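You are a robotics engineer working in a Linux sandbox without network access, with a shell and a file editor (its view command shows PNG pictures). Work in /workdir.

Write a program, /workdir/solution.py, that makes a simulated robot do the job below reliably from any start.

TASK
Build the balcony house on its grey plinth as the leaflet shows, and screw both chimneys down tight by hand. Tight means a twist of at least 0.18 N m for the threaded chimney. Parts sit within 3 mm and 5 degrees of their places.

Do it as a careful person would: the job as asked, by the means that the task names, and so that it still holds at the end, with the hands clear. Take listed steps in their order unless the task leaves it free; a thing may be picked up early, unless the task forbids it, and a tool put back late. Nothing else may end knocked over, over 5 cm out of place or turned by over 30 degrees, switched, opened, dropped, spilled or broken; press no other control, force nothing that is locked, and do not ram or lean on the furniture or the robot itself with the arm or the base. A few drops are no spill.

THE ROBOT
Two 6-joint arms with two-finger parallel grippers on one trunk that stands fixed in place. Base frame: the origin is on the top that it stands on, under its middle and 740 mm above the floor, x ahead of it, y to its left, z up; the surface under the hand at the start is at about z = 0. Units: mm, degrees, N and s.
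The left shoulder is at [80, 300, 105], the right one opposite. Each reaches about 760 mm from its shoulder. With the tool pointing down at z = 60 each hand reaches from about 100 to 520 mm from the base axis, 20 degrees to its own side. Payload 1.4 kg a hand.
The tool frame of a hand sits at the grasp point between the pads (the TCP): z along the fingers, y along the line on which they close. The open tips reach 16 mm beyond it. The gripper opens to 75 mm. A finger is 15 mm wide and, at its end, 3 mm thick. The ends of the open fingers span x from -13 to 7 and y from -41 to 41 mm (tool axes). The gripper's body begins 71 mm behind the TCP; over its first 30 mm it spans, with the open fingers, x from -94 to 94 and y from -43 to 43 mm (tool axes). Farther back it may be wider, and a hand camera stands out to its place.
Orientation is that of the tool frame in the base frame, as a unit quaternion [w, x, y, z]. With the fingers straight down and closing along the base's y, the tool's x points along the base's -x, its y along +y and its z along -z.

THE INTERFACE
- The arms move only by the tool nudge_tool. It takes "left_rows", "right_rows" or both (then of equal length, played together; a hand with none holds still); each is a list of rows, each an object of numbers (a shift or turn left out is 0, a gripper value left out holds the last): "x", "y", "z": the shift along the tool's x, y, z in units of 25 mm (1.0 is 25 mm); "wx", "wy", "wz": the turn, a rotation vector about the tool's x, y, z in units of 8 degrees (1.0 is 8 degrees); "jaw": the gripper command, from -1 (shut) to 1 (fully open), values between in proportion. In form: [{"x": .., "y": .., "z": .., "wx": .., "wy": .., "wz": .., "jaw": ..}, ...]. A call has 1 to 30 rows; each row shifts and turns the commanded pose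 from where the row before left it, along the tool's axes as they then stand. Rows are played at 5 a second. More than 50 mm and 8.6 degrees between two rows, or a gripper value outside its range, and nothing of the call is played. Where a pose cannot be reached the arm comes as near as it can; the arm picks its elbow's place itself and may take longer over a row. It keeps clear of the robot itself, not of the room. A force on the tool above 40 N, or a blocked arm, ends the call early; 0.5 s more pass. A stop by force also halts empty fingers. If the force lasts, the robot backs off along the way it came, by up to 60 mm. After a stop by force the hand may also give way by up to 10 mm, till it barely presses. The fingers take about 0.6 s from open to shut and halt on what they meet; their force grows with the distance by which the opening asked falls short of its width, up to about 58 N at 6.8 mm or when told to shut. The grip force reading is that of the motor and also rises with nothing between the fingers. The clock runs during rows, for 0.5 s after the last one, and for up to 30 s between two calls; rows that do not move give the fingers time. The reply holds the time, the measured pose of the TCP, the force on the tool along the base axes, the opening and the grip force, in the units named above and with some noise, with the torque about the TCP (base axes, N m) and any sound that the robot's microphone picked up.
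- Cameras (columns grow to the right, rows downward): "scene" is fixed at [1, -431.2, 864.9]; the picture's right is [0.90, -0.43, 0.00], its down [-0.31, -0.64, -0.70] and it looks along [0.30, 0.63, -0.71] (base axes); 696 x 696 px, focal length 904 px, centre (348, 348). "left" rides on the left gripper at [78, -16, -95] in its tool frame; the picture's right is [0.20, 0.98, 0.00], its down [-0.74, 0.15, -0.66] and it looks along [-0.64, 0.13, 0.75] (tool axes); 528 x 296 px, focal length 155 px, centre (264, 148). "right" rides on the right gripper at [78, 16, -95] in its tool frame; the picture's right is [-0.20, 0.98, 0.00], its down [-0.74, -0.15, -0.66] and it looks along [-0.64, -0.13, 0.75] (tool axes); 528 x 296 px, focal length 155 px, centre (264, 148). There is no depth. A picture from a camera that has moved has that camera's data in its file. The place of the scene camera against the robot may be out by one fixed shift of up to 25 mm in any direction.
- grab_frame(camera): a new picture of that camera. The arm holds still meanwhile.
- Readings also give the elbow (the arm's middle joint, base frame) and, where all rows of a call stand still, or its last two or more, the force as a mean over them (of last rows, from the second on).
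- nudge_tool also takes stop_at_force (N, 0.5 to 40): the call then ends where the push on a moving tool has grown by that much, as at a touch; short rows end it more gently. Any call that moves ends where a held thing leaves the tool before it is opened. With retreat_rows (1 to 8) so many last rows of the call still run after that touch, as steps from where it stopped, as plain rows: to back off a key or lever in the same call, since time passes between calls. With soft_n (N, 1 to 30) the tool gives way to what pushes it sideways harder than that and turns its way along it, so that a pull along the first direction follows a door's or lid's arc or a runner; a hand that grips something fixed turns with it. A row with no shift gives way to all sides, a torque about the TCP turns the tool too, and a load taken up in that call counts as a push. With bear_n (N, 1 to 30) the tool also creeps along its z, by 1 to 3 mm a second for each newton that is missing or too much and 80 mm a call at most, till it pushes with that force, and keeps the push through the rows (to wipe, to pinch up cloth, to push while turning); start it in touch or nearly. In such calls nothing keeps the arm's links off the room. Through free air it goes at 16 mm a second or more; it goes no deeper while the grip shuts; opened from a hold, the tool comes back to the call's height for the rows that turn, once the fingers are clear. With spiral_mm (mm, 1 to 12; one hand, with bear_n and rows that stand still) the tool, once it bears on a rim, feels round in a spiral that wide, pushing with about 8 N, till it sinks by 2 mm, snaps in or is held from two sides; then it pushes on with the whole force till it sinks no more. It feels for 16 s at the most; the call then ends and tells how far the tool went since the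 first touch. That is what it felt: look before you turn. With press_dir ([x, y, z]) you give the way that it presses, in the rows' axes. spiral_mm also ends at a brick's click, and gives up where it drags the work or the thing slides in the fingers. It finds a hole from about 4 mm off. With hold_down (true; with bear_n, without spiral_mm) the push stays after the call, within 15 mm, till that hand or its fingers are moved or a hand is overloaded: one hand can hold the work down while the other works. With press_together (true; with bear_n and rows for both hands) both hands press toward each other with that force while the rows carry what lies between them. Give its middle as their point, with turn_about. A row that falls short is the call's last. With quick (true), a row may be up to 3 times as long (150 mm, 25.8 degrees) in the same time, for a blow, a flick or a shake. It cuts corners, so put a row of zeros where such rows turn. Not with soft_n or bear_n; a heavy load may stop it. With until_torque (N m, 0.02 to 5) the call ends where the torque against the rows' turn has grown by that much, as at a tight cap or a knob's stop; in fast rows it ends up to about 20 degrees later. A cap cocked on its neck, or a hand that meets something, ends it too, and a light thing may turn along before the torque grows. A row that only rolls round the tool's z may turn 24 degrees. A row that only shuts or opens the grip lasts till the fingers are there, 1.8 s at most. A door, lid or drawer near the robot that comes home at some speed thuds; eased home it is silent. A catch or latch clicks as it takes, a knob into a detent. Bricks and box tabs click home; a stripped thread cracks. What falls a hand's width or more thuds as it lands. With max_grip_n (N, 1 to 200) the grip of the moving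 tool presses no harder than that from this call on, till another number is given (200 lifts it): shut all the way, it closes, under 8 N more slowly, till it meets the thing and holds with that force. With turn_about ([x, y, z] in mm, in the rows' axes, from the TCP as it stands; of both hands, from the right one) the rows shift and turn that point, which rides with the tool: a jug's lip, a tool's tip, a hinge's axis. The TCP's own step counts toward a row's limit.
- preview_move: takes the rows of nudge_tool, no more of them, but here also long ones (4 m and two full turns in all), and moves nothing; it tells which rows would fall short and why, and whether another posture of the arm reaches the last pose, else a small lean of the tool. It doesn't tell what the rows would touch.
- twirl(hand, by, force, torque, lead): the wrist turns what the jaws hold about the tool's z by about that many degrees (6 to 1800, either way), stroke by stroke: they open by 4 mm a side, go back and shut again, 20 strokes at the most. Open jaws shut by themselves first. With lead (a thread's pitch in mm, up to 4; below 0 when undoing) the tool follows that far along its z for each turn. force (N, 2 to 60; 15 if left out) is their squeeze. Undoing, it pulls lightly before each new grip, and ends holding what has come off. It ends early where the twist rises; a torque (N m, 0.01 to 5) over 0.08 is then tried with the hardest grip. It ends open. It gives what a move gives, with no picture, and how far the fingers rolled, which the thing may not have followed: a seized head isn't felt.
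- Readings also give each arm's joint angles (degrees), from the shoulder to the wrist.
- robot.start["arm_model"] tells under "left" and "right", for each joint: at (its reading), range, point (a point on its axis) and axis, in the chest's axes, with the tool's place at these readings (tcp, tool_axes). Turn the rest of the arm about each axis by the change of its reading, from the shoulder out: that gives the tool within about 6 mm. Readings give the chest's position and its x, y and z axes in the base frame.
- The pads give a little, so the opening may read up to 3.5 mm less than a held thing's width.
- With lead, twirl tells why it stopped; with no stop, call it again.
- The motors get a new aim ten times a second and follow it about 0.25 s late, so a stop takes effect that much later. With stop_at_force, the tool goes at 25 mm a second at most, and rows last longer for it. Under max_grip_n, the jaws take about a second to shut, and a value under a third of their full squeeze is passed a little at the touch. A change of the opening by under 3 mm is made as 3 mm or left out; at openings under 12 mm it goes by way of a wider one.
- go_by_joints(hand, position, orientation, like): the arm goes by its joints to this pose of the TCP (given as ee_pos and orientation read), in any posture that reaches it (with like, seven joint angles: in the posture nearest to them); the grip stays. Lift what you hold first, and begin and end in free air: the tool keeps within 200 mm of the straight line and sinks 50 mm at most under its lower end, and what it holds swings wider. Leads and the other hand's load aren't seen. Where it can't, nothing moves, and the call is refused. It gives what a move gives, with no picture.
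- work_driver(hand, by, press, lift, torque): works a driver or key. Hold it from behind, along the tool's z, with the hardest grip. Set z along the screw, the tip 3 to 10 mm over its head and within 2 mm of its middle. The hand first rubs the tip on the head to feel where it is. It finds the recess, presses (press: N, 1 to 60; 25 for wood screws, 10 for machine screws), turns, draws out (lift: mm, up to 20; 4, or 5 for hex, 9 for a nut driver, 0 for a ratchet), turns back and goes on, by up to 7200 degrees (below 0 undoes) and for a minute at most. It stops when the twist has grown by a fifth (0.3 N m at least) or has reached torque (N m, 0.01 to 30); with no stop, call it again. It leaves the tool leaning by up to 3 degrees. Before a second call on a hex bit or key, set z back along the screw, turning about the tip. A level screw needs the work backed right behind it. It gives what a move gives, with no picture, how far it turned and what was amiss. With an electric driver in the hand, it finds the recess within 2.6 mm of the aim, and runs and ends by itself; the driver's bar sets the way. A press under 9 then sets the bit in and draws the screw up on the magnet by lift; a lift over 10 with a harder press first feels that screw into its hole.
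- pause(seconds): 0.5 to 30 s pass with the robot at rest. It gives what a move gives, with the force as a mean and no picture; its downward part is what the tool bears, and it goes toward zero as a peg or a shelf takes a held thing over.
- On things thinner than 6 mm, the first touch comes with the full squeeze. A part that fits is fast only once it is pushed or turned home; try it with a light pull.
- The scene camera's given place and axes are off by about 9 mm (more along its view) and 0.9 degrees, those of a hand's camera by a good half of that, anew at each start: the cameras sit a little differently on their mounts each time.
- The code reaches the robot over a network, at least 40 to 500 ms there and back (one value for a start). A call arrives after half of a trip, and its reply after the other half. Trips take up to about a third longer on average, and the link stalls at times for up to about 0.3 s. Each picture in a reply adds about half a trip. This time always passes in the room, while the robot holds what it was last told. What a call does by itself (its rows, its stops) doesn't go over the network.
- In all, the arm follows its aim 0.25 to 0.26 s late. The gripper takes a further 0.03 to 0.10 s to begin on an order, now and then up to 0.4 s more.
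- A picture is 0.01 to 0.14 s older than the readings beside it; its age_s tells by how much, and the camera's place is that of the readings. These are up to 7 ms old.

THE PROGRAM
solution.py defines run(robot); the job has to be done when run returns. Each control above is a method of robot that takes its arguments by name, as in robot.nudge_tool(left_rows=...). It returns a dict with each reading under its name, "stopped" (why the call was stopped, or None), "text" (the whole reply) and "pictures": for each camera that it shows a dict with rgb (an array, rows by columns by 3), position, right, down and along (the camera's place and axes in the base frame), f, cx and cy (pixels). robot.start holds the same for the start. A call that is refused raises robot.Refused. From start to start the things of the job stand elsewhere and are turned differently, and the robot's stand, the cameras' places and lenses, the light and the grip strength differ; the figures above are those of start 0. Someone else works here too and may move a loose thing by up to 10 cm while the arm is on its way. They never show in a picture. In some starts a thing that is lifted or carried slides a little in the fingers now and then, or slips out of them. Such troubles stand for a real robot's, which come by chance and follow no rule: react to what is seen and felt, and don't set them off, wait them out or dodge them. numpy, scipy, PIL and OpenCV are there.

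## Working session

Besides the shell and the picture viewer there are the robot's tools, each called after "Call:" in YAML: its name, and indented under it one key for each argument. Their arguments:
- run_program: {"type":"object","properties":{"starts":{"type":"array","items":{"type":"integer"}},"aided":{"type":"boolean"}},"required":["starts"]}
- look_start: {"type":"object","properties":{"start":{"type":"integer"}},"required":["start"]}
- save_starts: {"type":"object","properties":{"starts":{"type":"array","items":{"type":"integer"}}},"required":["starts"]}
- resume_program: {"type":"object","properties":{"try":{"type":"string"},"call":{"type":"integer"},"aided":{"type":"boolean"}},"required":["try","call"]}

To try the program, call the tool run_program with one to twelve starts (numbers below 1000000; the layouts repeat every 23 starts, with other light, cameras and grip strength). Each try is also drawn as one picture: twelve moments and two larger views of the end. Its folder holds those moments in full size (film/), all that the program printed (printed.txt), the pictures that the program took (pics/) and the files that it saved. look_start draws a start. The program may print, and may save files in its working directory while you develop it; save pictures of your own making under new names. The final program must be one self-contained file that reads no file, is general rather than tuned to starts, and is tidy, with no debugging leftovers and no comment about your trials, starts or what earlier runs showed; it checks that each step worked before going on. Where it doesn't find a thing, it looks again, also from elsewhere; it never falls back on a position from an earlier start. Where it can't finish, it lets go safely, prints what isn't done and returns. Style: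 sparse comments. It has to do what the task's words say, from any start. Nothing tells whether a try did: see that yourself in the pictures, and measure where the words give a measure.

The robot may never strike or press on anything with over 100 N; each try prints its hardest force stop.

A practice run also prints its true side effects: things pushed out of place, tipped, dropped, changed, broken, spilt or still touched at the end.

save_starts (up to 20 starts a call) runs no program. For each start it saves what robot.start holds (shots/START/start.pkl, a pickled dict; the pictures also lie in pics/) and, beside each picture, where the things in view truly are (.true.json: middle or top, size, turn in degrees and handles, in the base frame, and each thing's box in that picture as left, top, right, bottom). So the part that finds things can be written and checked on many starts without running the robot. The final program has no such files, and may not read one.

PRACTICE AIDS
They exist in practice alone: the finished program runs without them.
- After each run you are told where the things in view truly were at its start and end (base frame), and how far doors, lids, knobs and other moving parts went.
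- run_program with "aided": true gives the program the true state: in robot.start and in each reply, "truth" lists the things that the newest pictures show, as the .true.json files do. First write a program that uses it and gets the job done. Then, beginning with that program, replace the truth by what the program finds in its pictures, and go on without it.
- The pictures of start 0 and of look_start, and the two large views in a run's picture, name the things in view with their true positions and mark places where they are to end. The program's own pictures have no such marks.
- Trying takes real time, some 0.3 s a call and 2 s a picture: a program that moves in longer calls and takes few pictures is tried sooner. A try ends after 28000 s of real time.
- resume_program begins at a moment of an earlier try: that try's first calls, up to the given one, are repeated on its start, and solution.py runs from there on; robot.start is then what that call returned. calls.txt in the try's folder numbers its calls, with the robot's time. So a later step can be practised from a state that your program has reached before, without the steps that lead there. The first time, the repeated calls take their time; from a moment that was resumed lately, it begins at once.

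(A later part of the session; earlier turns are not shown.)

```bash
cd /workdir && cat src/plan.py
```

```text
from arm import *

# ---------------------------------------------------------------- clearance, grasps and routes

AMPLE = 12.0
CLUTTER_HEIGHT = 62.0
CARRY_HEIGHT = 26.0
TABLE_RISE = 80.0
FINGER_PLAY = 12.0
LEG_COST = 12.0
PAD = 9.5
TURNING_LEAN = 42
MOST_LEAN = 76
# Ways to take a grasp: its tilt out of true, and the play of the open fingers.
SQUARELY = ((0, FINGER_PLAY),)
ANYHOW = SQUARELY + ((0, 5),) + tuple((k * tilt, FINGER_PLAY + tilt / 2) for tilt in (10, 16, 24) for k in BOTH)
# So far from an arm's foot and so skew to it, the house can be reached from its end and its front.
SITE_DISTANCE, SITE_SKEW = 380.0, 54.0


def spots(xs, ys, zs, axis, width, cost):
    return [(point, axis, width, cost) for point in itertools.product(xs, ys, zs)]


def storey_spots(height):
    return (spots((-58, 58), [1.65], [16], 1, 43.3, 1)
            + spots((-56, 0, 56), (-6, 11), [height / 2], 2, height, 5))


def panel_spots(half):
    return (spots([0], (-3.4, 3.4), (12, 31, 52), 0, 2 * half, 1) + spots([0], (-5.8, 5.8), (42, 52), 0, 2 * half, 3)
            + spots([0], (-3.4, 3.4), [31.4], 2, 62.8, 4) + spots((7 - half, half - 7), [0], (8, 31), 1, 8, 3))


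# Where the pads may meet on a part: point, closing axis, width, cost.
PINCHES = {
    "plinth": spots((-68, 68), [-32], [42], 1, 8.4, 0),
    "ground storey": spots((-42, 42), [1.65], [54], 1, 43.3, 0) + spots((-54, 54), [1.65], (40, 52), 1, 43.3, 0.5),
    "upper storey": spots([0], [0], [54], 1, 46.6, 0) + spots((-60, 60), [1.65], (40, 55), 1, 43.3, 1),
    "door": [((0, 0, 56), 0, 36, 0), ((0, 0, 54), 1, 8, 5)],
    "shutter": [((0, 0, 56), 0, 28, 0), ((0, 0, 54), 1, 8, 5)],
    "floor": [((x, -37.5, z), 1, 20, abs(x) / 25 + (z - 14.6) / 2) for x in (-36, 0, 36) for z in (14.6, 17.2)],
    "baluster": [((0, 0, 22), 1, 12.6, 0)],
    "handrail": [((x, 0, z), 1, 16, abs(x) / 25 + z - 8) for x in (-36, 0, 36) for z in (8, 10.4)],
    "roof": [((x, 0, z), 1, 22, abs(x) / 15 + (z - 29.4) / 2) for x in (-22, 0, 22) for z in (29.4, 32)],
    "chimney": [((0, 0, 20), 1, 24.2, 0)],
}
# More of them, for a part that has fallen over or is hard to get at.
SPARE_PINCHES = {
    "ground storey": storey_spots(70) + spots((-19, 19), [0], (16, 54), 1, 46.6, 2),
    "upper storey": storey_spots(72) + spots([0], [0], [16], 1, 46.6, 1),
    "door": panel_spots(18),
    "shutter": panel_spots(14),
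    "floor": spots((-68, 68), [-37.5], [14.6], 1, 20, 8) + spots((-66, 0, 66), [-37.5], [8.9], 2, 17.8, 5)
    + spots((-66, 0, 66), [35], [3.4], 2, 6.8, 4),
    "baluster": spots((-1.2, 1.2), [0], [22], 1, 12.6, 1) + spots((-3.5, 3.5), [0], [24], 1, 12.6, 2)
    + spots((-1.2, 1.2), [0], [19.7], 2, 39.4, 4),
    "handrail": spots((-63, 63), [0], [8], 1, 16, 8) + spots((-63, 63), (-3, 3), [5.4], 2, 10.8, 8)
    + spots((-36, 0, 36), (-6, 6), [5.4], 2, 10.8, 2),
    "roof": spots((-70, 70), [0], [29.4], 1, 22, 14) + spots((-72, 72), [0], [18], 2, 36, 8)
    + spots((-24, 0, 24), (-9, 9), [18], 2, 36, 3),
    "chimney": spots([0], [0], [13], 1, 22.5, 2) + spots((-2, 2), [0], [15], 2, 30, 5),
}
# Let go in the first attitude, a part drops into the second.
TIPPED = {"handrail": [(rx(40), rx(0))], "roof": [(rx(42), rx(0))], "chimney": [(rx(102), rx(85.2))],
          "floor": [(T, rx(0)) for T in (rx(-35), rx(35), ry(-30), ry(30))]}
# The leaflet's order. A part has its seat on a host, meets its guide at entry above the seat,
# and is let go at release above it.
Step = collections.namedtuple("Step", "name host seat entry release")
STEPS = [Step("ground storey", "plinth", (0, 27.7, 19.7), 192.3, 0),
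         Step("door", "ground storey", (0, -15.25, 4.7), 65.3, 22),
         Step("floor", "plinth", (0, 5.5, 89.7), 122.3, 0),
         Step("upper storey", "plinth", (0, 27.7, 96.5), 115.5, 0),
         *[Step("shutter", "upper storey", (30 * k, -15.25, 4.7), 67.3, 24) for k in BOTH],
         *[Step("baluster", "floor", (x, -37.5, 7.8), 10, 0) for x in PEG_X],
         Step("handrail", "floor", (0, -37.5, 39.8), 7.4, 0),
         Step("roof", "plinth", (0, 28, 168.5), 43.5, 0),
         *[Step("chimney", "plinth", (45 * k, 28, 204.5), 7.5, 0) for k in BOTH]]
Leg = collections.namedtuple("Leg", "part arm take opening grasp width place rest twin final")
Stop = collections.namedtuple("Stop", "place rest cost to_go arrive leave")
Drag = collections.namedtuple("Drag", "arm grasp width path")
HULL_CUTS = {"plinth": range(6), "floor": (0, 1, 2), "roof": (0, 1, 2), "baluster": (0, 5, 6)}


def hulls(name, T):
    """A thing as rounded boxes: frame, half sizes, radius."""
    if name == "leaflet":
        return [(T @ shift((0, -29, 132)) @ rx(-27) @ shift((0, 20, 0)), np.array([210, 20, 150]), 4)]
    shape, cuts = SHAPES[name], HULL_CUTS.get(name, (0, None))
    bounds = [(shape.low[a:b].min(0), shape.high[a:b].max(0)) for a, b in zip(cuts, cuts[1:])]
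    return [(T @ shift((low + high) / 2), (high - low) / 2, 0) for low, high in bounds]


def capsule(T, a, b, radius):
    a, b = apply(T, [a, b])
    frame = shift((a + b) / 2)
    frame[:3, :3] = np.linalg.svd([b - a])[2].T
    return frame, np.array([norm(b - a) / 2, 0, 0]), radius


@functools.cache
def skin(name):
    points = []
    for T, half, _ in hulls(name, np.eye(4)):
        grid = lattice(*(np.linspace(-h, h, int(h / 8) + 2) for h in half)).reshape(-1, 3)
        points.append(apply(T, grid[np.isclose(abs(grid), half).any(1)]))
    return np.concatenate(points)


def gaps(points, radii, obstacles, enough=AMPLE):
    """For each row of spheres, the least clearance from the obstacles."""
    flat = np.ascontiguousarray(points.reshape(-1, 3).T, np.float32)
    r = np.broadcast_to(np.float32(radii), points.shape[:-1]).ravel()
    least = np.full(len(r), enough, float)
    for T, half, radius in obstacles:
        reach = np.float32(abs(T[:3, :3]) @ half + radius + enough)
        near = np.nonzero(abs(flat[1] - np.float32(T[1, 3])) - r < reach[1])[0]
        for axis in (0, 2):
            near = near[abs(flat[axis, near] - T[axis, 3]) - r[near] < reach[axis]]
        if len(near):
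            out = abs((flat[:, near].T - T[:3, 3]) @ T[:3, :3]) - half
            gap = norm(out.clip(0)) + out.max(1).clip(None, 0) - radius - r[near]
            least[near] = np.minimum(least[near], gap)
    return least.reshape(points.shape[:-1]).min(-1)


def beads(a, b, radius, spacing=None):
    count = int(norm(np.subtract(a, b)) / (spacing or 1.3 * radius)) + 2
    return np.c_[np.linspace(a, b, count), np.full(count, radius)]


@functools.cache
def hand_spheres(hand):
    """Centres, radii with a margin, and the way in which each moves with the jaws."""
    finger = []
    for z in (14.5, 9, 2, -7, -18, -32, -48, -59):
        x, inner, outer = (np.interp(-z, -FINGER[:, 0], FINGER[:, k]) for k in (1, 2, 3))
        r, y = (outer - inner) / 2, (outer + inner) / 2
        finger.append(beads((x - 1 + r, y, z), (7 - r, y, z), r + 0.5 + (14.5 - z) / 25, 5 + 2 * r))
    finger = np.concatenate(finger)
    y = -20 * SIDE[hand]
    body = np.concatenate([beads((-86, k, -78), (-8, k, -78), 21) for k in (-26, 0, 26)] + [
        beads((80, y, -106), (88, y, -122), 25), beads((15, y / 2, -123), (60, y, -123), 19)])
    spheres = np.r_[finger, finger * (1, -1, 1, 1), body]
    return spheres[:, :3], spheres[:, 3], np.repeat([0.5, -0.5, 0], [len(finger), len(finger), len(body)])


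def hand_points(hand, opening):
    centres, radii, side = hand_spheres(hand)
    return centres + np.multiply.outer(opening, side)[..., None] * (0, 1, 0), radii


LIMB_SPHERES = [(k, beads(a, b, r + 7)) for k, a, b, r in LIMBS[2:]]


def opening_for(width):
    return np.minimum(width + FINGER_PLAY, FULLY_OPEN)


def backed(tools, distance):
    """Tool poses drawn back as steeply as the plane of the fingers allows."""
    across = tools[..., :3, 1]
    return shift(distance * unit(UP - across * across[..., 2:])) @ tools


@functools.cache
def grasps(name, spare=False):
    """Tool poses in a part's frame, with their widths and costs."""
    found = []
    for point, axis, width, cost in PINCHES[name] + (SPARE_PINCHES[name] if spare else []):
        across = (rz(90), np.eye(4), rx(90))[axis]
        flips = (0,) if name in SYMMETRY and axis < 2 else (0, 180)
        points, radii = hand_points("left", opening_for(width))
        for flip, lean in itertools.product(flips, np.arange(-180, 180, 7.5) if spare else range(-42, 71, 7)):
            T = shift(point) @ across @ rz(flip) @ ry(180 - lean) @ shift(-PAD * UP)
            if gaps(apply(T, points)[None], radii, hulls(name, np.eye(4)))[0] > 0:
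                awkward = abs(lean - TURNING_LEAN) / 5 if name == "chimney" else abs(lean) / 30
                found.append((T, width, cost + (0 if spare else awkward)))
    return tuple(np.array(column) for column in zip(*found))


@functools.lru_cache(6)
def takes(name, spare, ways):
    """Each grasp on each twin in each way: tool poses, openings and costs."""
    tools, widths, costs = grasps(name, spare)
    twin, tilt, play = (np.array(column) for column in zip(*[(T, *way) for T in twins(name) for way in ways]))
    tools = twin @ tools[:, None] @ shift(PAD * UP) @ rx(tilt) @ raised(np.eye(4), -PAD - abs(tilt) / 7)
    return tools, np.minimum(widths[:, None] + play, FULLY_OPEN), (costs[:, None] + abs(play - FINGER_PLAY)) / 2


def between(arm, a, b, mm, degrees):
    """Evenly spaced postures from one to another."""
    T = fk(arm.hand, np.linspace(a, b, 7))
    distance, angle = apart(T[:-1], T[1:])
    return np.linspace(a, b, int(6 * max(distance.max() / mm, angle.max() / degrees)) + 2)


def leeway(q):
    return np.minimum(q - LOW - (0, 0, 28, 0, 8, 0), HIGH - q - (0, 0, 0, 0, 8, 0)).min(-1)


def carried(arm):
    return apply(inv(arm.tool) @ arm.held.world, skin(arm.held.name)) if arm.held else None


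def sweep_gaps(paths, part):
    """The room between a part and the plinth on each of its paths."""
    rim = skin("plinth")[(skin("plinth")[:, 2] < 1) & (abs(skin("plinth")[:, :2]) > (84, 59)).any(1)]
    return gaps(apply_all(paths, rim + 5 * UP).reshape(len(paths), -1, 3), 0, hulls(part.name, part.world), 30)


class Room:
    """The things on the table and the two arms, and ways to move among them."""

    def __init__(self, robot):
        self.robot, self.arms = robot, [Arm(robot, hand) for hand in SIDE]
        self.parts, self.reserved, self.strip = [], [], None
        self.setbacks, self.chains = 0, {}

    def other(self, arm):
        return self.arms[arm is self.arms[0]]

    def named(self, name):
        return [part for part in self.parts if part.name == name]

    @property
    def plinth(self):
        return self.named("plinth")[0]

    def house(self):
        return [part for part in self.parts if self.plinth in part.chain()]

    def loose(self):
        return [p for p in self.parts if p.parent is None and p.name not in FIXTURES + ("plinth",)]

    def missing(self):
        return [name for name in STOCK if lacking(name, self.parts) > (name == "leaflet")]

    @property
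    def unknown_height(self):
        """How high things may reach that are not in the model."""
        if self.strip is None:
            return 228.0
        return max([CLUTTER_HEIGHT] + [2 * SHAPES[name].radius + 15 for name in self.missing() if name not in FIXTURES])

    def clutter(self):
        """Blocks over the table round the kit's strip."""
        half = (self.strip[1] - self.strip[0]) / 2 + (5, 25)
        return [(shift((*(self.strip.mean(0) + (half + 1000) * way), 0)), np.array([1000, 1000, CLUTTER_HEIGHT]), 0)
                for way in ((1, 0), (0, -1), (0, 1))]

    def things(self, without=()):
        return [hull for p in self.parts if p not in without for hull in hulls(p.name, p.world)] + [
            capsule(np.eye(4), *piece) for piece in MAST]

    def obstacles(self, arm, without=()):
        other = self.other(arm)
        links = other.model(other.q)
        return self.things([*without, arm.held]) + [capsule(links[k], *rest) for k, *rest in LIMBS] + [
            (links[-1] @ shift((0, 0, -60)), np.array([100, 55, 76]), 5)]

    def clearance(self, arm, q, opening, obstacles, ground=0.0, load=None):
        links = arm.model(q)
        points, radii = hand_points(arm.hand, opening)
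        if load is not None:
            points, radii = np.r_[points, load], np.r_[radii, np.full(len(load), 4.0)]
        points = apply_all(links[-1], points)
        shoulder = [capsule(np.eye(4), *piece[1:]) for piece in LIMBS[1:3]]
        own = np.minimum(gaps(apply_all(inv(links[1]), points), radii, shoulder),
                         gaps(points, radii, [capsule(shift(arm.foot), (0, 0, 0), (0, 0, 70), 52)]))
        points = np.concatenate([points] + [apply_all(links[k], s[:, :3]) for k, s in LIMB_SPHERES[::-1]], 1)
        radii = np.concatenate([radii] + [s[:, 3] for _, s in LIMB_SPHERES[::-1]])
        height = (points[..., 2] - radii)[:, :-len(LIMB_SPHERES[0][1])].min(1) - ground
        height = height if ground else np.where(height > 0, AMPLE, height)
        off_axis = ((links[4] - links[0])[..., 3] * links[0][..., 0]).sum(1) - 70
        return np.min([own, height, off_axis, gaps(points, radii, obstacles)], 0)

    def strain(self, arm, tools, opening, obstacles, rise=0.0):
        """The cost of coming down on tool poses from a height; infinite where it can't be done."""
        opening = np.broadcast_to(opening, tools.shape[:-2]).ravel()
        flat, costs = tools.reshape(-1, 4, 4), np.full(len(opening), np.inf)
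        steep = np.nonzero(flat[:, 2, 2] < -math.cos(math.radians(MOST_LEAN)))[0]
        centres, radii, side = hand_spheres(arm.hand)
        for i in np.array_split(steep, len(steep) // 2000 + 1):
            i = i[(flat[i, 2, :3] @ centres.T + np.outer(flat[i, 2, 1] * opening[i], side) - radii).min(1) > -flat[i, 2, 3]]
            cost, least = np.zeros(len(i)), np.full(len(i), AMPLE)
            for height in np.roll(np.linspace(rise, 0, math.ceil(rise / 28) + 1), 1):
                q = arm.joints(backed(flat[i], height))
                cost = np.maximum(cost, 6 / (leeway(q).clip(0) + 2) + q[:, 1].clip(25) / 20 - 1.25)
                alive = leeway(q) > 0
                if alive.any():
                    least[alive] = np.minimum(least[alive], self.clearance(arm, q[alive], opening[i[alive]], obstacles))
                i, cost, least = (x[alive & (least > 0)] for x in (i, cost, least))
            costs[i] = cost + 8 / (least + 2) + 15 * (flat[i, 2, 2] + 0.55).clip(0)
        return costs.reshape(tools.shape[:-2])

    def low_route(self, arm, goal):
        """A way that keeps the held part level and near the free table, so that it can't fall far."""
        load, obstacles, ends = carried(arm), self.obstacles(arm), np.array([arm.tool, goal])
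        points, D = apply_all(ends, load), goal @ inv(arm.tool)
        (here, there), lows = points.mean(1) * (1, 1, 0), points[..., 2].min(1)
        levels = np.sort(np.r_[lows, np.arange(CARRY_HEIGHT, 285, 28)])
        swivel = math.degrees(math.atan2(D[1, 0] - D[0, 1], D[0, 0] + D[1, 1]))
        tilt = rotvec((rz(-swivel) @ D)[:3, :3])
        for yaw in (swivel, swivel - math.copysign(360, swivel)):
            last = int(max(norm(there - here) / 30, math.hypot(yaw, norm(tilt)) / 7.5)) + 2
            cells = np.intp(lattice(range(last + 1), range(-6, 7), range(len(levels)))).reshape(-1, 3)
            share = cells[:, :1] / last
            tools = rz(yaw * share[:, 0]) @ turned_about(0 * UP, tilt * share) @ arm.tool
            wanted = here + share * (there - here) + 28 * cells[:, 1:2] * unit(np.cross(UP, there - here))
            tools[:, :3, 3] = wanted - tools[:, :3, :3] @ load.mean(0)
            tools[:, 2, 3] = levels[cells[:, 2]] - (tools[:, 2, :3] @ load.T).min(1)
            q = arm.joints(tools)
            column = (cells[:, 0] % last == 0) & (cells[:, 1] == 0)
            cells, tools, q, column = (x[column | (leeway(q) > 0)] for x in (cells, tools, q, column))
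            first, final = (norm(cells - (k * last, 0, levels.searchsorted(lows[k]))).argmin() for k in (0, 1))
            free = self.clearance(arm, q, arm.width, obstacles + self.clutter(), 4, load) > 7
            free[column] = (self.clearance(arm, q[column], arm.width, obstacles) > -2) & (leeway(q[column]) > -4)
            cost = 1 + levels[cells[:, 2]].clip(0, 160) / 25 + 4 * (1 - gaps(apply_all(tools, load), 0, obstacles, 32).clip(0) / 32) * 3
            a, b = cKDTree(cells).query_pairs(1.8, output_type="ndarray").T
            jump = abs(q[a] - q[b]).max(1)
            length = (np.maximum(norm(tools[a, :3, 3] - tools[b, :3, 3]), 4 * jump) + 1) * (cost[a] + cost[b])
            for _ in range(8):
                open_ = free[a] & free[b] & (jump < 30)
                graph = coo_matrix((length[open_], (a[open_], b[open_])), (len(q), len(q)))
                onward, nodes = dijkstra(graph, False, final, True)[1], [first]
                while onward[nodes[-1]] >= 0:
                    nodes.append(onward[nodes[-1]])
                if nodes[-1] != final:
                    break
                hops = np.array([nodes[:-1], nodes[1:]])
                tight = self.clearance(arm, q[hops].mean(0), arm.width, obstacles, 0, load) < 5
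                hit = hops[tight & ~column[hops]]
                if not len(hit):
                    return np.concatenate([between(arm, *q[hop], 42, 8.2)[1:] for hop in hops.T] + [q[[final]]])
                free[hit] = False
        log("no low route")  # DEV
        return self.route(arm, arm.joints(goal))

    def route(self, arm, goal, opening=None):
        """A free way through joint space, with less room asked for near its ends."""
        obstacles, opening, load, ground = self.obstacles(arm), max(arm.width, opening or 0), carried(arm), self.unknown_height

        def room(q):
            return self.clearance(arm, q, opening, obstacles, ground, load)

        def free(a, b):
            q = between(arm, a, b, 14, 6)
            need = (at_ends - 1.5 + 0.6 * norm(q[:, None] - ends)).min(1).clip(None, AMPLE - 0.1)
            return (room(q) >= need).all()

        ends = np.array([arm.q, goal])
        at_ends = room(ends)
        trees, link = ([[ends[0]]], [[ends[1]]]), list(ends) if free(*ends) else None
        for k in range(0 if link else 500):
            mine, theirs = trees[k % 2], trees[1 - k % 2]
            branch = mine[RANDOM.integers(len(mine))]
            step = (RANDOM.normal(size=6) * (0.6, 0.6, 0.7, 0.9, 0.6, 1) - (0, 0.5, 0.4, 0, 0, 0)) * min(9 + k / 2, 30)
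            via = (branch[-1] + step + (theirs[0][0] - branch[-1]) * RANDOM.uniform(0, 1, 6) ** 2)
            via = via.clip(np.maximum(LOW, (-120, -45, 30, -80, 10, -180)), HIGH - (2, 2, 2, 4, 10, 4))
            if room(via[None])[0] < AMPLE - 0.1 or not free(branch[-1], via):
                continue
            mine.append(branch + [via])
            near = sorted(theirs, key=lambda b: norm(b[-1] - via) + 15 * len(b))[:3]
            joined = next((mine[-1] + b[::-1] for b in near if free(via, b[-1])), None)
            if joined:
                link = joined[::-1] if k % 2 else joined
                break
        if link is None:
            raise Setback(f"no free way for the {arm.hand} arm")
        for k in range(len(link) - 2, 0, -1):
            if free(link[k - 1], link[k + 1]):
                del link[k]
        return np.concatenate([between(arm, a, b, 34, 8) for a, b in zip(link, link[1:])] + [ends[1:]])[1:]

    def travel(self, arm, goal, opening=None):
        arm.follow(self.route(arm, goal, opening), opening)

    def rest_joints(self, arm, outward=70.0):
        return arm.joints(shift(arm.foot) @ rz(outward * SIDE[arm.hand]) @ shift((290, 0, 285)) @ ry(145))

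    def park(self, arm):
        if abs(arm.q - self.rest_joints(arm)).max() > 5:
            self.travel(arm, self.rest_joints(arm))

    def use(self, arm):
        self.park(self.other(arm))
        return arm

    def free_places(self, part, count, spare):
        """Random places on the kit's strip with room all round: where to let go, where the part then rests, costs."""
        ways = [(T, T) for T in rests(part.name)[:None if spare else 1]]
        for T, rest in TIPPED.get(part.name, []) * spare:
            edge, rest = part.shape.corners[apply(T, part.shape.corners)[:, 2].argmin()], on_table(part.name, rest)
            ways += [(shift(apply(rest, edge) + 5 * UP) @ T @ shift(-edge), rest)] * 2
        ways = RANDOM.choice(np.array(ways), 1500)
        xy = RANDOM.uniform(*self.strip, (len(ways), 2))
        poses = (shift(np.c_[xy, np.zeros(len(xy))]) @ rz(RANDOM.uniform(0, 360, len(xy))))[:, None] @ ways
        luck = RANDOM.uniform(0, 15, len(poses))
        for k, stop in enumerate(self.chains.pop(part.name, [])):
            poses[k], luck[k] = stop[:2], 99
        points = apply_all(poses[:, 1], skin(part.name))
        tippy = (points[..., 2].max(1) / np.ptp(part.shape.corners, axis=0).min() - 1.6).clip(0)
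        feet = [(shift(arm.foot), np.array([42, 100, 20]), 0) for arm in self.arms]
        gap = gaps(points, 0, self.things([part]) + self.reserved + feet, 30)
        gap *= ((points[..., :2] > self.strip[0]) & (points[..., :2] < self.strip[1])).all((1, 2))
        best = np.argsort(-gap - luck)
        best = best[gap[best] > 12][:count]
        return poses[best, 0], poses[best, 1], ((30 - gap) / 6 + tippy)[best]

    def reach_costs(self, name, poses, obstacles, rise=TABLE_RISE, spare=False, ways=SQUARELY):
        """Costs by pose, arm, grasp and way of taking that grasp."""
        tools, openings, costs = takes(name, spare, ways)
        tools, top = poses[..., None, None, :, :] @ tools, apply_all(poses, SHAPES[name].corners)[..., 2].max(-1)
        costs = np.where(top[..., None, None] - tools[..., 2, 3] < TABLE_RISE - 35, costs, np.inf)
        return np.stack([costs + self.strain(arm, tools, openings, obstacles, rise) for arm in self.arms], -3)

    def blocker(self, part, pose, **how):
        """A loose part that keeps the hands from a pose."""
        near = sorted((p for p in self.loose() if p is not part), key=lambda p: norm(p.middle - pose[:3, 3]))
        for k, other in enumerate(near[:7]):
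            if self.reach_costs(part.name, pose, self.things([part] + near[:k + 1]), **how).min() < np.inf:
                return other
        raise Setback(f"neither hand can get at the {part.name} or its place")

    def next_leg(self, part, goal=None, rise=0.0, depth=0):
        """The next carry that brings a part nearer to its goal, or with none out of the way."""
        obstacles = self.things([part])
        if depth > 3:
            raise Setback(f"the {part.name} is hemmed in")
        if goal is not None and self.reach_costs(part.name, goal, obstacles, rise).min() == np.inf:
            return self.next_leg(self.blocker(part, goal, rise=rise), depth=depth + 1)
        for spare, ways in itertools.product((False, True)[part.upset:], (SQUARELY, ANYHOW)):
            start = self.reach_costs(part.name, part.world, obstacles, spare=spare, ways=ways)
            leg = start.min() < np.inf and self.first_leg(part, goal, rise, spare, ways, start)
            if leg:
                return leg
        return self.next_leg(self.blocker(part, part.world, spare=True, ways=ANYHOW), depth=depth + 1)

    def first_leg(self, part, goal, rise, spare, ways, start):
        """Tries ever more places to change the grasp at, till a short chain of carries is found."""
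        reach = functools.partial(self.reach_costs, part.name, obstacles=self.things([part]), spare=spare)
        count = np.clip((9000 if spare else 2500) * len(ways) // start[0].size, 6, 60)
        start = start + RANDOM.uniform(0, 2 * min(self.setbacks, 4), start.shape)
        stops = [Stop(part.world, part.world, np.inf, np.inf, start, start)]
        if goal is not None:
            arrive = reach(goal, rise=rise)
            arrive[self.arms.index(self.other(self.builder()))] += 5
            stops.append(Stop(goal, goal, 0, 0, arrive, arrive))
        for batch in range(14):
            arrive, leave = (np.array([getattr(s, way).min(2).ravel() for s in stops]) for way in ("arrive", "leave"))
            legs = np.array([(arrive + row).min(1) for row in leave]) + LEG_COST + [s.cost for s in stops]
            to_go = np.array([s.to_go for s in stops])
            for _ in range(4):
                to_go = np.minimum(to_go, (legs + to_go).min(1))
            if to_go[0] < LEG_COST * (2.1 + 0.6 * batch if batch < 13 else 99):
                onward = (legs + to_go).argmin(1)
                n = onward[0]
                self.chains[part.name] = [stops[k] for k in (onward[n], onward[onward[n]]) if k > 1]
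                (tools, widths, _), (tool, opening, _) = grasps(part.name, spare), takes(part.name, spare, ways)
                a, g = divmod((leave[0] + arrive[n]).argmin(), len(tools))
                k, twin = start[a, g].argmin(), twins(part.name)[stops[n].arrive[a, g].argmin()]
                self.dbg = batch, to_go[0], k % len(ways), spare  # DEV
                return Leg(part, self.arms[a], tool[g, k], opening[g, k], tools[g], widths[g],
                           stops[n].place, stops[n].rest, twin, stops[n].place is goal)
            places, rested, costs = self.free_places(part, count, spare)
            for place, rest, cost, arrive in zip(places, rested, costs, reach(places)):
                leave = arrive if np.allclose(place, rest) else reach(rest)
                stops.append(Stop(place, rest, cost, 8 * LEG_COST * (goal is not None) + 8 * (rest[2, 2] < 0.9), arrive, leave))
        return None

    def builder(self):
        return min(self.arms, key=lambda arm: norm(arm.foot - self.plinth.middle))

    def handy(self, plinth, slack):
        out = plinth.world[:3, 3] - self.builder().foot
        skew = abs(wrap(heading(plinth.world[:, 1]) - heading(out)))
        return abs(skew - SITE_SKEW) < slack and abs(norm(out) - SITE_DISTANCE) < 35 + 2 * slack

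    def shuts_in(self, site, without):
        """Whether a house on that site would keep the hands from a part."""
        house = hulls("plinth", site) + [(site @ shift((0, 15, 140)), np.array([85, 57, 50]), 0)]
        near = [p for p in self.loose() if p not in without and norm(p.middle - site[:3, 3]) < 220]
        return any(self.reach_costs(p.name, p.world, self.things([p, *without]) + house, spare=p.upset, ways=ANYHOW).min() > 12
                   for p in sorted(near, key=lambda p: norm(p.middle - site[:3, 3])))

    def plan_drag(self, plinth):
        """A way to slide the plinth to a handy pose that disturbs few parts."""
        arm, here, n = self.builder(), plinth.world, 1500
        bearing = heading(here[:3, 3] - arm.foot) + RANDOM.normal(0, 10, n)
        distance, skew = SITE_DISTANCE + RANDOM.uniform(-40, 35, n), SITE_SKEW * RANDOM.choice(BOTH, n)
        slide = arm.foot + rz(bearing)[:, :3, 0] * distance[:, None] - here[:3, 3]
        swivel, share = wrap(bearing + skew - heading(here[:, 1])), np.linspace(0, 1, 13)
        bulge = RANDOM.normal(size=(n, 1, 3)) * (15, 15, 0) * np.sin(np.pi * share)[:, None]
        paths = shift(slide[:, None] * share[:, None] + bulge) @ here @ rz(
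            swivel[:, None] * share ** RANDOM.uniform(1, 2, (n, 1)))
        cost = abs(swivel) / 40 + (norm(slide) + norm(bulge).max(1) + distance) / 80
        movable = [p for p in self.loose() if not p.racked]
        for part in self.parts:
            if part is not plinth and part.parent is None:
                gap, at_first = sweep_gaps(paths[:, 1:], part), sweep_gaps(paths[:1, :1], part)[0]
                cost += (3 if part in movable else 100) * (gap < min(9, at_first - 1)) - gap / 30
        tools, widths, grasp_costs = grasps("plinth")
        for _ in range(60):
            path = paths[cost.argmin()]
            cost += 50 * (apart(path[-1], paths[:, -1]) < np.array([[12], [20]])).all(0)
            gone = [p for p in movable if sweep_gaps(path[None, 1:], p)[0] < 9]
            obstacles, opening = self.things([plinth, *gone]), opening_for(widths)
            total = (grasp_costs + self.strain(arm, path[:, None] @ tools, opening, obstacles).max(0) + sum(
                self.strain(arm, T @ tools, opening, obstacles + hulls("plinth", T), TABLE_RISE) for T in path[[0, -1]]))
            if total.min() < np.inf and not self.shuts_in(path[-1], [plinth, *gone]):
                return Drag(arm, tools[total.argmin()], widths[total.argmin()], path)
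        raise Setback("found no way to turn the plinth")
```

```bash
cd /workdir && cat src/watch.py src/arm.py
```

```text
from plan import *

# ---------------------------------------------------------------- looking and calibrating

HAND_VIEW_SPREAD = (0.3, 0.3, 0.3, 0.07, 0.07, 0.07)
SCENE_VIEW_SPREAD = (1.0, 1.0, 1.0, 0.03, 0.03, 0.03)
FINE = (4.0, 2.5, 1.5, 1.2)
Shot = collections.namedtuple("Shot", "view arm q swing")


def fit_mount(arm, views):
    """Finds a hand camera's place from the open fingers in the mean of its pictures."""
    picture = dict(arm.robot.start["pictures"][arm.hand], rgb=np.mean([v.rgb for v in views], 0))
    fingers = Node(shift(500 * UP), shape=hand_shape(FULLY_OPEN, 0))
    camera = Node(fingers.T @ arm.given_mount, spread=ERROR_SPREAD[12:18])
    palm = Node(fingers.T, shape=Shape([box(ROBOT, -120, 12, -80, 80, -135, -57)]))
    view = View(picture, camera, [palm])
    Matcher(view).search([fingers], camera, camera.spread)
    outlines = align([view], [fingers], [camera], reaches=(3.0, 2.0, 1.5, 1.2))
    log("mount", arm.hand, twist(inv(camera.prior) @ camera.T), agreement(outlines))  # DEV
    if agreement(outlines)[0] > 0.5:
        arm.error[12:18] = arm.expected[12:18] = twist(inv(camera.prior) @ camera.T)
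        arm.certainty[12:18, 12:18] = normal_equations(outlines, [camera], 1.5)[0]


class Watch(Room):
    """Keeps the room's model true by looking."""

    def __init__(self, robot):
        super().__init__(robot)
        self.scene_node = Node(camera_pose(robot.start["pictures"]["scene"]), spread=(14, 14, 14, 0.6, 0.6, 0.6))
        self.greys, self.hints, self.surveyed = {}, [], False

    def scene(self):
        picture = self.robot.grab_frame(camera="scene")["pictures"]["scene"]
        node = Node(self.scene_node.T, spread=SCENE_VIEW_SPREAD)
        bodies = [MAST_BODY] + [body for arm in self.arms for body in arm.bodies()]
        return View(picture, node, bodies, self.greys.get("scene"))

    def look(self, arm):
        for _ in range(3):
            before = arm.tool
            picture = self.robot.grab_frame(camera=arm.hand)["pictures"][arm.hand]
            arm.note_pose(camera_pose(picture) @ inv(arm.given_mount))
            if apart(before, arm.tool)[0] < 0.6:
                break
            log("still moving", apart(before, arm.tool), level=2)  # DEV
        node = Node(arm.tool @ arm.mount(), spread=HAND_VIEW_SPREAD)
        own = arm.bodies()
        bodies = [MAST_BODY, *self.other(arm).bodies(), *own[:3], Node(inv(arm.mount()), node, shape=own[-1].shape)]
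        return View(picture, node, bodies, self.greys.get(arm.hand))

    def lookouts(self, arm, point, farthest):
        """Free postures from which a hand's camera sees a point, and the ways from the point to the camera."""
        q = RANDOM.uniform((-100, -30, 35, -10, 25, -112), (85, 50, 135, 84, 155, 112), (5000, 6))
        tools = arm.model(q)[-1]
        x, y, z = apply_all(inv(tools @ arm.mount()), point[None])[:, 0].T
        hand = apply_all(tools, hand_shape(FULLY_OPEN, 0).corners[::3])
        good = (abs(x) < 0.8 * z) & (abs(y + 0.35 * z) < 0.4 * z) & (abs(hand[..., :2] - (270, 0)) < (230, 760)).all((1, 2))
        q, out = q[good], (tools[good] @ arm.mount())[:, :3, 3] - point
        free = self.clearance(arm, q, FULLY_OPEN, self.obstacles(arm), self.unknown_height) > AMPLE - 0.1
        q, out = q[free], out[free]
        hidden = cast(point, unit(out), [p for p in self.parts if norm(p.middle - point) > 1])[0] < norm(out)
        distance = norm(out) + 150 * hidden
        best = np.argsort(distance)[:max(6, (distance < farthest).sum())]
        return q[best], unit(out[best])

    def tour(self, arm, points, farthest):
        """Looks at each point from a posture and a side unlike the others."""
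        chosen, shots = [np.r_[arm.q, 0 * UP]], []
        for point in points:
            ways = np.hstack(self.lookouts(self.use(arm), point, farthest))
            if len(ways):
                unlike = norm((ways[:, None] - chosen) * (1, 1, 1, 1, 1, 0.5, 100, 100, 100)).min(1)
                chosen.append(ways[unlike.argmax()])
        chosen = [way[:6] for way in chosen[1:]]
        while chosen:
            self.travel(arm, chosen.pop(abs(np.array(chosen) - arm.q).max(1).argmin()), FULLY_OPEN)
            shots.append(Shot(self.look(arm), arm, arm.q, arm.swing))
        return shots

    def views_of(self, point, count, farthest):
        arm = min(self.arms, key=lambda arm: norm(arm.foot - point))
        return [shot.view for shot in self.tour(arm, [point] * count, farthest)]

    def calibrate(self, shots, scenes, reaches=(2.0, 1.2)):
        """Fits the arms' errors, the cameras and the parts to all the pictures together."""
        def predicted(shot, error):
            return shot.arm.model(shot.q, shot.swing, error)[-1] @ shot.arm.mount(error)

        def solve(H, g):
            n, m = len(g), len(ERROR_MEAN)
            H, g = np.pad(H, (0, 2 * m)), np.pad(g, (0, 2 * m))
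            own = {arm: slice(n + k * m, n + k * m + m) for k, arm in enumerate(self.arms)}
            for arm, e in own.items():
                H[e, e], g[e] = arm.certainty, arm.certainty @ (arm.error - arm.expected)
            for k, (shot, J) in enumerate(zip(shots, slopes)):
                node, v, e = shot.view.node, slice(6 * k, 6 * k + 6), own[shot.arm]
                H[e, v] = -J / node.spread ** 2
                H[v, e] = H[e, v].T
                H[e, e] -= H[e, v] @ J.T
                g[e] += H[e, v] @ twist(inv(node.prior) @ node.T)
            step = np.linalg.solve(H, g)
            for arm, e in own.items():
                arm.error = arm.error - step[e]
            for shot in shots:
                shot.view.node.prior = predicted(shot, shot.arm.error)
            return step[:n]

        slopes, nudges = [], 0.01 * np.eye(len(ERROR_MEAN))
        for shot in shots:
            prior = shot.view.node.prior = predicted(shot, shot.arm.error)
            slopes.append(100 * twist(inv(prior) @ np.array([predicted(shot, shot.arm.error + d) for d in nudges])))
        parts = [part for part in self.parts if part.name != "leaflet"]
        for part in parts:
            part.ground(30, 20)
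        outlines = align([shot.view for shot in shots] + scenes, parts,
                         [shot.view.node for shot in shots] + [self.scene_node] + parts, self.parts, reaches, solve)
        for arm in self.arms:
            arm.node.T = arm.model(arm.q, arm.swing)[-1]
        return outlines

    def place_shot(self, shot, spread):
        """Finds where a picture was taken from; tells whether the known parts fit it."""
        node = shot.view.node
        parts = [part for part in self.parts if part.name != "leaflet"]
        node.put(shot.arm.model(shot.q, shot.swing)[-1] @ shot.arm.mount(), 3 * np.array(spread))
        Matcher(shot.view).search(parts, node, spread, self.parts, count=int(300 * spread[0]))
        share, amount = agreement(align([shot.view], parts, [node], self.parts))
        log("shot", shot.arm.hand, spread[0], twist(inv(node.prior) @ node.T), round(share, 2), round(amount), level=2)  # DEV
        node.spread = np.array(HAND_VIEW_SPREAD)
        return share > 0.52 and amount > 50

    def place_shots(self, shots, scenes):
        placed = []
        for shot in shots * 2:
            if all(shot is not other for other in placed):
                before = sum(other.arm is shot.arm for other in placed)
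                mm, degrees = (13, 2.7) if before < 2 else (6, 1.5) if before < 5 else (3, 0.6)
                if self.place_shot(shot, (mm,) * 3 + (degrees,) * 3):
                    placed.append(shot)
                    if before in (1, 4):
                        self.calibrate(placed, scenes, (1.5,))
        self.calibrate(placed, scenes)
        return placed

    def first_sight(self, views):
        """Finds what the scene camera shows, and from that how it hangs over the table."""
        grey = self.greys["scene"] = commonest_grey(np.concatenate([view.table_colours() for view in views]))
        for view in views:
            view.node, view.grey = self.scene_node, grey
        for name in STOCK:
            before = len(self.parts)
            hunt([name], views, self.parts, slack=6 if before < 2 else 3 if before < 4 else 2)
            if before < len(self.parts) < 9:
                self.calibrate([], views)
        log("first sight", len(self.parts), self.missing())  # DEV
        if len(self.parts) < 3:
            raise Setback("the kit is not in sight")

    def first_tour(self, arm):
        middles = np.array([part.middle for part in self.parts if part.name != "leaflet"])
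        near = np.resize(middles[np.argsort(norm(middles - arm.foot))], (8, 3))
        shots = self.tour(arm, (near + near.mean(0)) / 2, 430)
        views = [shot.view for shot in shots]
        fit_mount(arm, views)
        grey = self.greys[arm.hand] = commonest_grey(np.concatenate([view.table_colours() for view in views]))
        for view in views:
            view.grey, view.robot_bodies[-1].T = grey, inv(arm.mount())
        return shots

    def forget(self, part):
        self.parts.remove(part)
        self.hints.append(part.middle * (1, 1, 0) + 25 * UP)

    def refind_house(self, views, without=None):
        """Refines where the house stands, searching ever wider if it has been moved."""
        plinth, before, tries = self.plinth, self.plinth.T, []
        bodies = [part for part in self.house() if part is not without]
        for slide, view in [(0, None), *itertools.product((6, 20, 45, 60), views[-3:])]:
            plinth.T, views[-1].node.T = before, views[-1].node.prior
            if slide:
                Matcher(view).search(bodies, plinth, (slide, slide, 0, 0, 0, slide / 3), self.parts, (5.0, 2.4, 1.6))
            plinth.ground(2, 1.5)
            outlines = align(views, bodies, [plinth, views[-1].node], self.parts, FINE)
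            tries.append((agreement(outlines)[0], plinth.T))
            doubtful = any(share < 0.68 and amount > 60 for share, amount in (agreement(outlines, None, v) for v in views))
            if max(t[0] for t in tries) > 0.6 and (len(tries) > len(views) or not doubtful):
                break
        share, plinth.T = max(tries, key=lambda t: t[0])
        log("house", twist(inv(before) @ plinth.T), np.array([t[0] for t in tries]), [np.round(agreement(outlines, None, v), 2) for v in views])  # DEV
        if share < 0.4:
            plinth.T = before
            raise Setback("the house is not to be seen in its place")

    def take_stock(self, views):
        """Forgets the loose parts whose places these pictures show empty; tells whether there were any."""
        gone = []
        for part in self.loose():
            near = [view for view in best_views(views, part.middle, 2, 12)
                    if norm(part.middle - view.eye) < min(0.09 * part.shape.radius, 2.8) * view.f]
            copy, others = Part(part.name, part.T), [p for p in self.parts if p is not part]
            copy.loosen(3, 3)
            merit = rate(copy, align(near, [copy], [copy], others, (3.0, 1.5)), near, others)
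            log("stock", part.name, part.middle, merit, copy.dbg, [v.f for v in near]) if merit is not None and merit < 0.35 else 0  # DEV
            if merit is not None and merit < 0.15:
                gone.append(part)
        for part in gone:
            self.forget(part)
        return bool(gone)

    def track_down(self, name, point, views):
        """Takes a closer look at what may be a missing part; tells whether it is one."""
        merit, part = locate(name, point, views, self.parts)
        log("sighted", name, merit, part.middle, part.world[2, :3])  # DEV
        if merit < 0.22:
            return False
        self.parts += [part] * (merit > 0.5)
        try:
            views += self.views_of(part.middle, 4, 150 + part.shape.radius)
        finally:
            self.parts = [p for p in self.parts if p is not part]
        merit, part = locate(name, part.middle, best_views(views, part.middle, 7), self.parts, part)
        part.find_base()
        log("located", name, merit, part.middle, part.world[2, :3], part.base, getattr(part, "dbg", 0))  # DEV
        snap("located" + name, views[-4:], [Outline(v, part, self.parts) for v in views[-4:]]); keep_views(self, views)  # DEV
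        self.parts += [part] * (merit > least_merit(name))
        return part in self.parts

    def search(self):
        """Looks for missing parts where they were last, then all over the table."""
        middle = np.mean(self.hints or [part.middle for part in self.parts], 0)
        grid = sorted(lattice((170, 430), np.arange(-600, 601, 300), [25]).reshape(-1, 3), key=lambda p: norm(p - middle))
        for point in self.hints * 2 + grid:
            if not set(self.missing()) - set(FIXTURES):
                break
            views = self.views_of(point, 5, 360)
            for arm in self.arms:
                self.park(arm)
            views.append(self.scene())
            if self.hints:
                with contextlib.suppress(Setback):
                    self.refind_house(views)
                self.take_stock(views)
            else:
                hunt(self.missing(), views, self.parts)
            for name in (name for name in self.missing() if name in TOPPLED):
                while lacking(name, self.parts) and self.track_down(name, point, views):
                    pass
            log("searched", point, self.missing())  # DEV
        self.hints = []

    def survey(self):
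        """Gets the arms clear, finds the kit, and learns the errors of arms and cameras."""
        self.parts, self.strip, scenes = [], None, [self.scene()]
        for arm in (arm for arm in self.arms if arm.tool[2, 3] < self.unknown_height):
            arm.line(raised(arm.tool, max(0, 165 - arm.tool[2, 3])), 30, opening=FULLY_OPEN)
            outward = SIDE[arm.hand] * heading(arm.tool[:3, 3] - arm.foot)
            arm.play(np.linspace(arm.q, self.rest_joints(arm, outward), 9)[1:])
        for arm in self.arms:
            self.park(arm)
        scenes.append(self.scene())
        self.first_sight(scenes)
        middle = np.mean([part.middle for part in self.parts], 0)
        order = sorted(self.arms, key=lambda arm: norm(arm.foot - middle))
        shots = self.place_shots([shot for arm in order for shot in self.first_tour(arm)], scenes)
        views = scenes[1:] + [shot.view for shot in shots]
        self.dev_shots = shots, scenes  # DEV
        review(self.parts, views)
        log("reviewed", len(shots), len(self.parts), self.missing())  # DEV
        hunt(self.missing(), views, self.parts)
        log("hunted", self.missing())  # DEV
        self.search()
        if not self.named("plinth") or not self.named("leaflet"):
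            raise Setback("the plinth or the leaflet is not in sight")
        corners = np.concatenate([apply(p.world, p.shape.corners) for p in self.loose() + [self.plinth]])
        self.strip = np.array([(40, corners[:, 1].min()), (455, corners[:, 1].max())])
        for arm in order[::-1]:
            big = sorted((p.middle for p in self.parts if 60 < p.shape.radius < 200), key=lambda p: norm(p - arm.foot))
            shots += [shot for shot in self.tour(arm, big[:6 if arm is order[0] else 3], 230)
                      if self.place_shot(shot, (2, 2, 2, 0.4, 0.4, 0.4))]
        outlines = self.calibrate(shots, scenes, (2.0, 1.4, 1.2))
        log("calibrated", len(shots), agreement(outlines), self.missing(), "rms", np.sqrt(np.mean([twist(inv(s.view.node.prior) @ s.view.node.T) ** 2 for s in shots], 0)))  # DEV
        for arm in self.arms: log(arm.hand, arm.error, level=2)  # DEV
        if agreement(outlines)[0] < 0.5:
            raise Setback("the pictures do not agree with one another")
        self.surveyed = True
from find import *

# ---------------------------------------------------------------- the arms

# True less read: joint zeros, sag per N m, the camera's mount, the foot's place, joint 1's play.
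ERROR_MEAN = np.r_[np.zeros(6), 0, 0.04, 0.05, 0.3, 0.85, 0, np.zeros(6), 0, 0, 0, 0, -1, 0, 0.15]
ERROR_SPREAD = np.r_[1, 1, 1, 2.5, 2.5, 2.5, 0.01, 0.03, 0.07, 0.12, 0.3, 0.01,
                     4, 4, 4, 0.6, 0.6, 0.6, 10, 4, 4, 0.4, 0.5, 0.1, 0.04]
FRICTION_BAND = np.array([0.24, 0.48, 0.58, 0.42, 0.38, 0.42])
FULLY_OPEN = 75.0


class Setback(Exception):
    """A step did not work out; the job goes on from what is seen next."""


class Arm:
    """One arm. Its poses are true ones, converted to and from readings by an error model."""

    def __init__(self, robot, hand):
        self.robot, self.hand, self.foot = robot, hand, foot(hand)
        self.error, self.node = ERROR_MEAN.copy(), Node(np.eye(4))
        self.expected, self.certainty = ERROR_MEAN.copy(), np.diag(ERROR_SPREAD ** -2)
        self.swing, self.q, self.held = 0.0, None, None
        self.note(robot.start)
        self.aim, self.sag, self.doubt = self.q, np.zeros(6), np.ones(6)
        self.given_mount = inv(fk(hand, self.q)) @ camera_pose(robot.start["pictures"][hand])

    def model(self, q, swing=0.0, error=None):
        e = self.error if error is None else error
        q = q + e[:6] + e[6:12] * gravity_moments(self.hand, q)
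        q[..., 0] -= e[24] * swing
        return self.stand(e) @ np.array(frames(self.hand, q))

    def stand(self, error):
        return shift(self.foot) @ untwist(error[18:24]) @ shift(-self.foot)

    def mount(self, error=None):
        return self.given_mount @ untwist((self.error if error is None else error)[12:18])

    def joints(self, T):
        q = ik(self.hand, inv(self.stand(self.error)) @ T) - self.error[:6]
        q[..., 0] += self.error[24] * self.swing
        return q - self.error[6:12] * gravity_moments(self.hand, q)

    @property
    def tool(self):
        return self.node.T

    def bodies(self):
        links = self.model(self.q)
        return [Node(links[k], shape=shape) for k, shape in LIMB_SHAPES.items()] + [
            Node(self.tool, shape=hand_shape(round(self.width), 2.5))]

    def note_pose(self, reading):
        q = ik(self.hand, reading)
        if self.q is not None:
            self.swing = float(np.clip(self.swing + (q[0] - self.q[0]) / 0.15, -1, 1))
        self.q = q
        self.node.T = self.model(q, self.swing)[-1]

    def note(self, reply):
        self.width = float(reply[self.hand + "_gripper_width"])
        self.squeeze = float(reply[self.hand + "_grip_force"])
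        self.torque = np.array(reply[self.hand + "_wrist_torque"])
        reading = shift(reply[self.hand + "_ee_pos"])
        reading[:3, :3] = Rotation.from_quat(np.roll(reply[self.hand + "_orientation"], -1)).as_matrix()
        self.note_pose(reading)
        self.reply, self.force = reply, np.array(reply[self.hand + "_force"])  # DEV

    def send(self, rows, **options):
        """Plays rows; tells whether they were cut short."""
        for k in range(0, len(rows), 30):
            reply = self.robot.nudge_tool(**{self.hand + "_rows": rows[k:k + 30]}, **options)
            self.note(reply)
            record(self, len(rows))  # DEV
            if reply["stopped"] or "out of reach" in reply["text"]:
                self.aim = self.q
                return True
        return False

    def play(self, path, opening=None, touching=False, slack=2.0, **options):
        """Runs through joint readings, aiming beyond them by what friction and weight hold back."""
        path = np.r_[[self.q], np.clip(path, LOW + 1, HIGH - 1.2)]
        lead = (self.aim - self.q - self.sag).clip(-slack * FRICTION_BAND, slack * FRICTION_BAND)
        aims, run = [fk(self.hand, self.aim)], np.zeros(6)
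        for before, q in zip(path, path[1:]):
            way, run = np.sign(q - before), (run + q - before).clip(-0.8, 0.8)
            share = abs(q - before) / np.where(way * lead < FRICTION_BAND, 0.25, 1.5)
            lead = lead + (way * FRICTION_BAND - lead) * np.minimum(share, 1)
            self.aim = q + self.sag + lead
            aim = fk(self.hand, self.aim)
            distance, angle = apart(aims[-1], aim)
            aims += list(straight(aims[-1], aim, 45)[1:]) if distance > 48 or angle > 8.4 else [aim]
        steps = twist(inv(np.array(aims[:-1])) @ np.array(aims[1:])) / (25, 25, 25, 8, 8, 8)
        rows = [dict(zip(("x", "y", "z", "wx", "wy", "wz"), step)) for step in steps.tolist()]
        if opening is not None:
            rows[0]["jaw"] = self.jaw_value(opening)
        self.wanted = path[-1]  # DEV
        stopped = self.send(rows, **options)
        lag = path[-1] - self.q
        if not stopped and not touching and abs(lag).max() < 2:
            gain = (abs(run) > 0.7) * self.doubt / (self.doubt + 1)
            self.sag, self.doubt = (self.sag + gain * lag).clip(-1.5, 1.5), self.doubt * (1 - gain) + 0.03
        return stopped

    def follow(self, path, opening=None):
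        if self.play(path, opening) or abs(self.q - path[-1]).max() > 6:
            raise Setback(f"the {self.hand} arm was stopped on its way")

    @staticmethod
    def jaw_value(opening):
        return float(np.clip(2 * opening / FULLY_OPEN - 1, -1, 1))

    def jaws(self, opening):
        self.send([{"jaw": self.jaw_value(opening)}])

    def load(self, part):
        self.held, self.sag, self.doubt = part, np.zeros(6), np.array([0.1, 1, 1, 1, 0.5, 0.2]) * (1 if part else 0.3)

    def ease(self):
        self.play([self.q], slack=0)

    def line(self, T, step=20.0, **options):
        return self.play(self.joints(straight(self.tool, T, step)[1:]), **options)

    def settle(self, T, within=0.7, step=20.0):
        """Goes straight to a pose and works off what friction and load leave over."""
        goal = T
        for _ in range(6):
            stopped = self.line(goal, step)
            miss = (T - self.tool)[:3, 3]
            miss[2] -= miss[2].clip(-1.5, 1.5)
            askew = apart(self.tool, T)[1] > 0.6 + within / 2
            if stopped or norm(miss) > 12 or norm(miss * (1, 1, 0.7)) < within and not askew:
                break
            goal = T if askew else shift(miss) @ self.tool
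        if stopped or norm(miss) > 5:
            raise Setback(f"the {self.hand} hand was held up")
```

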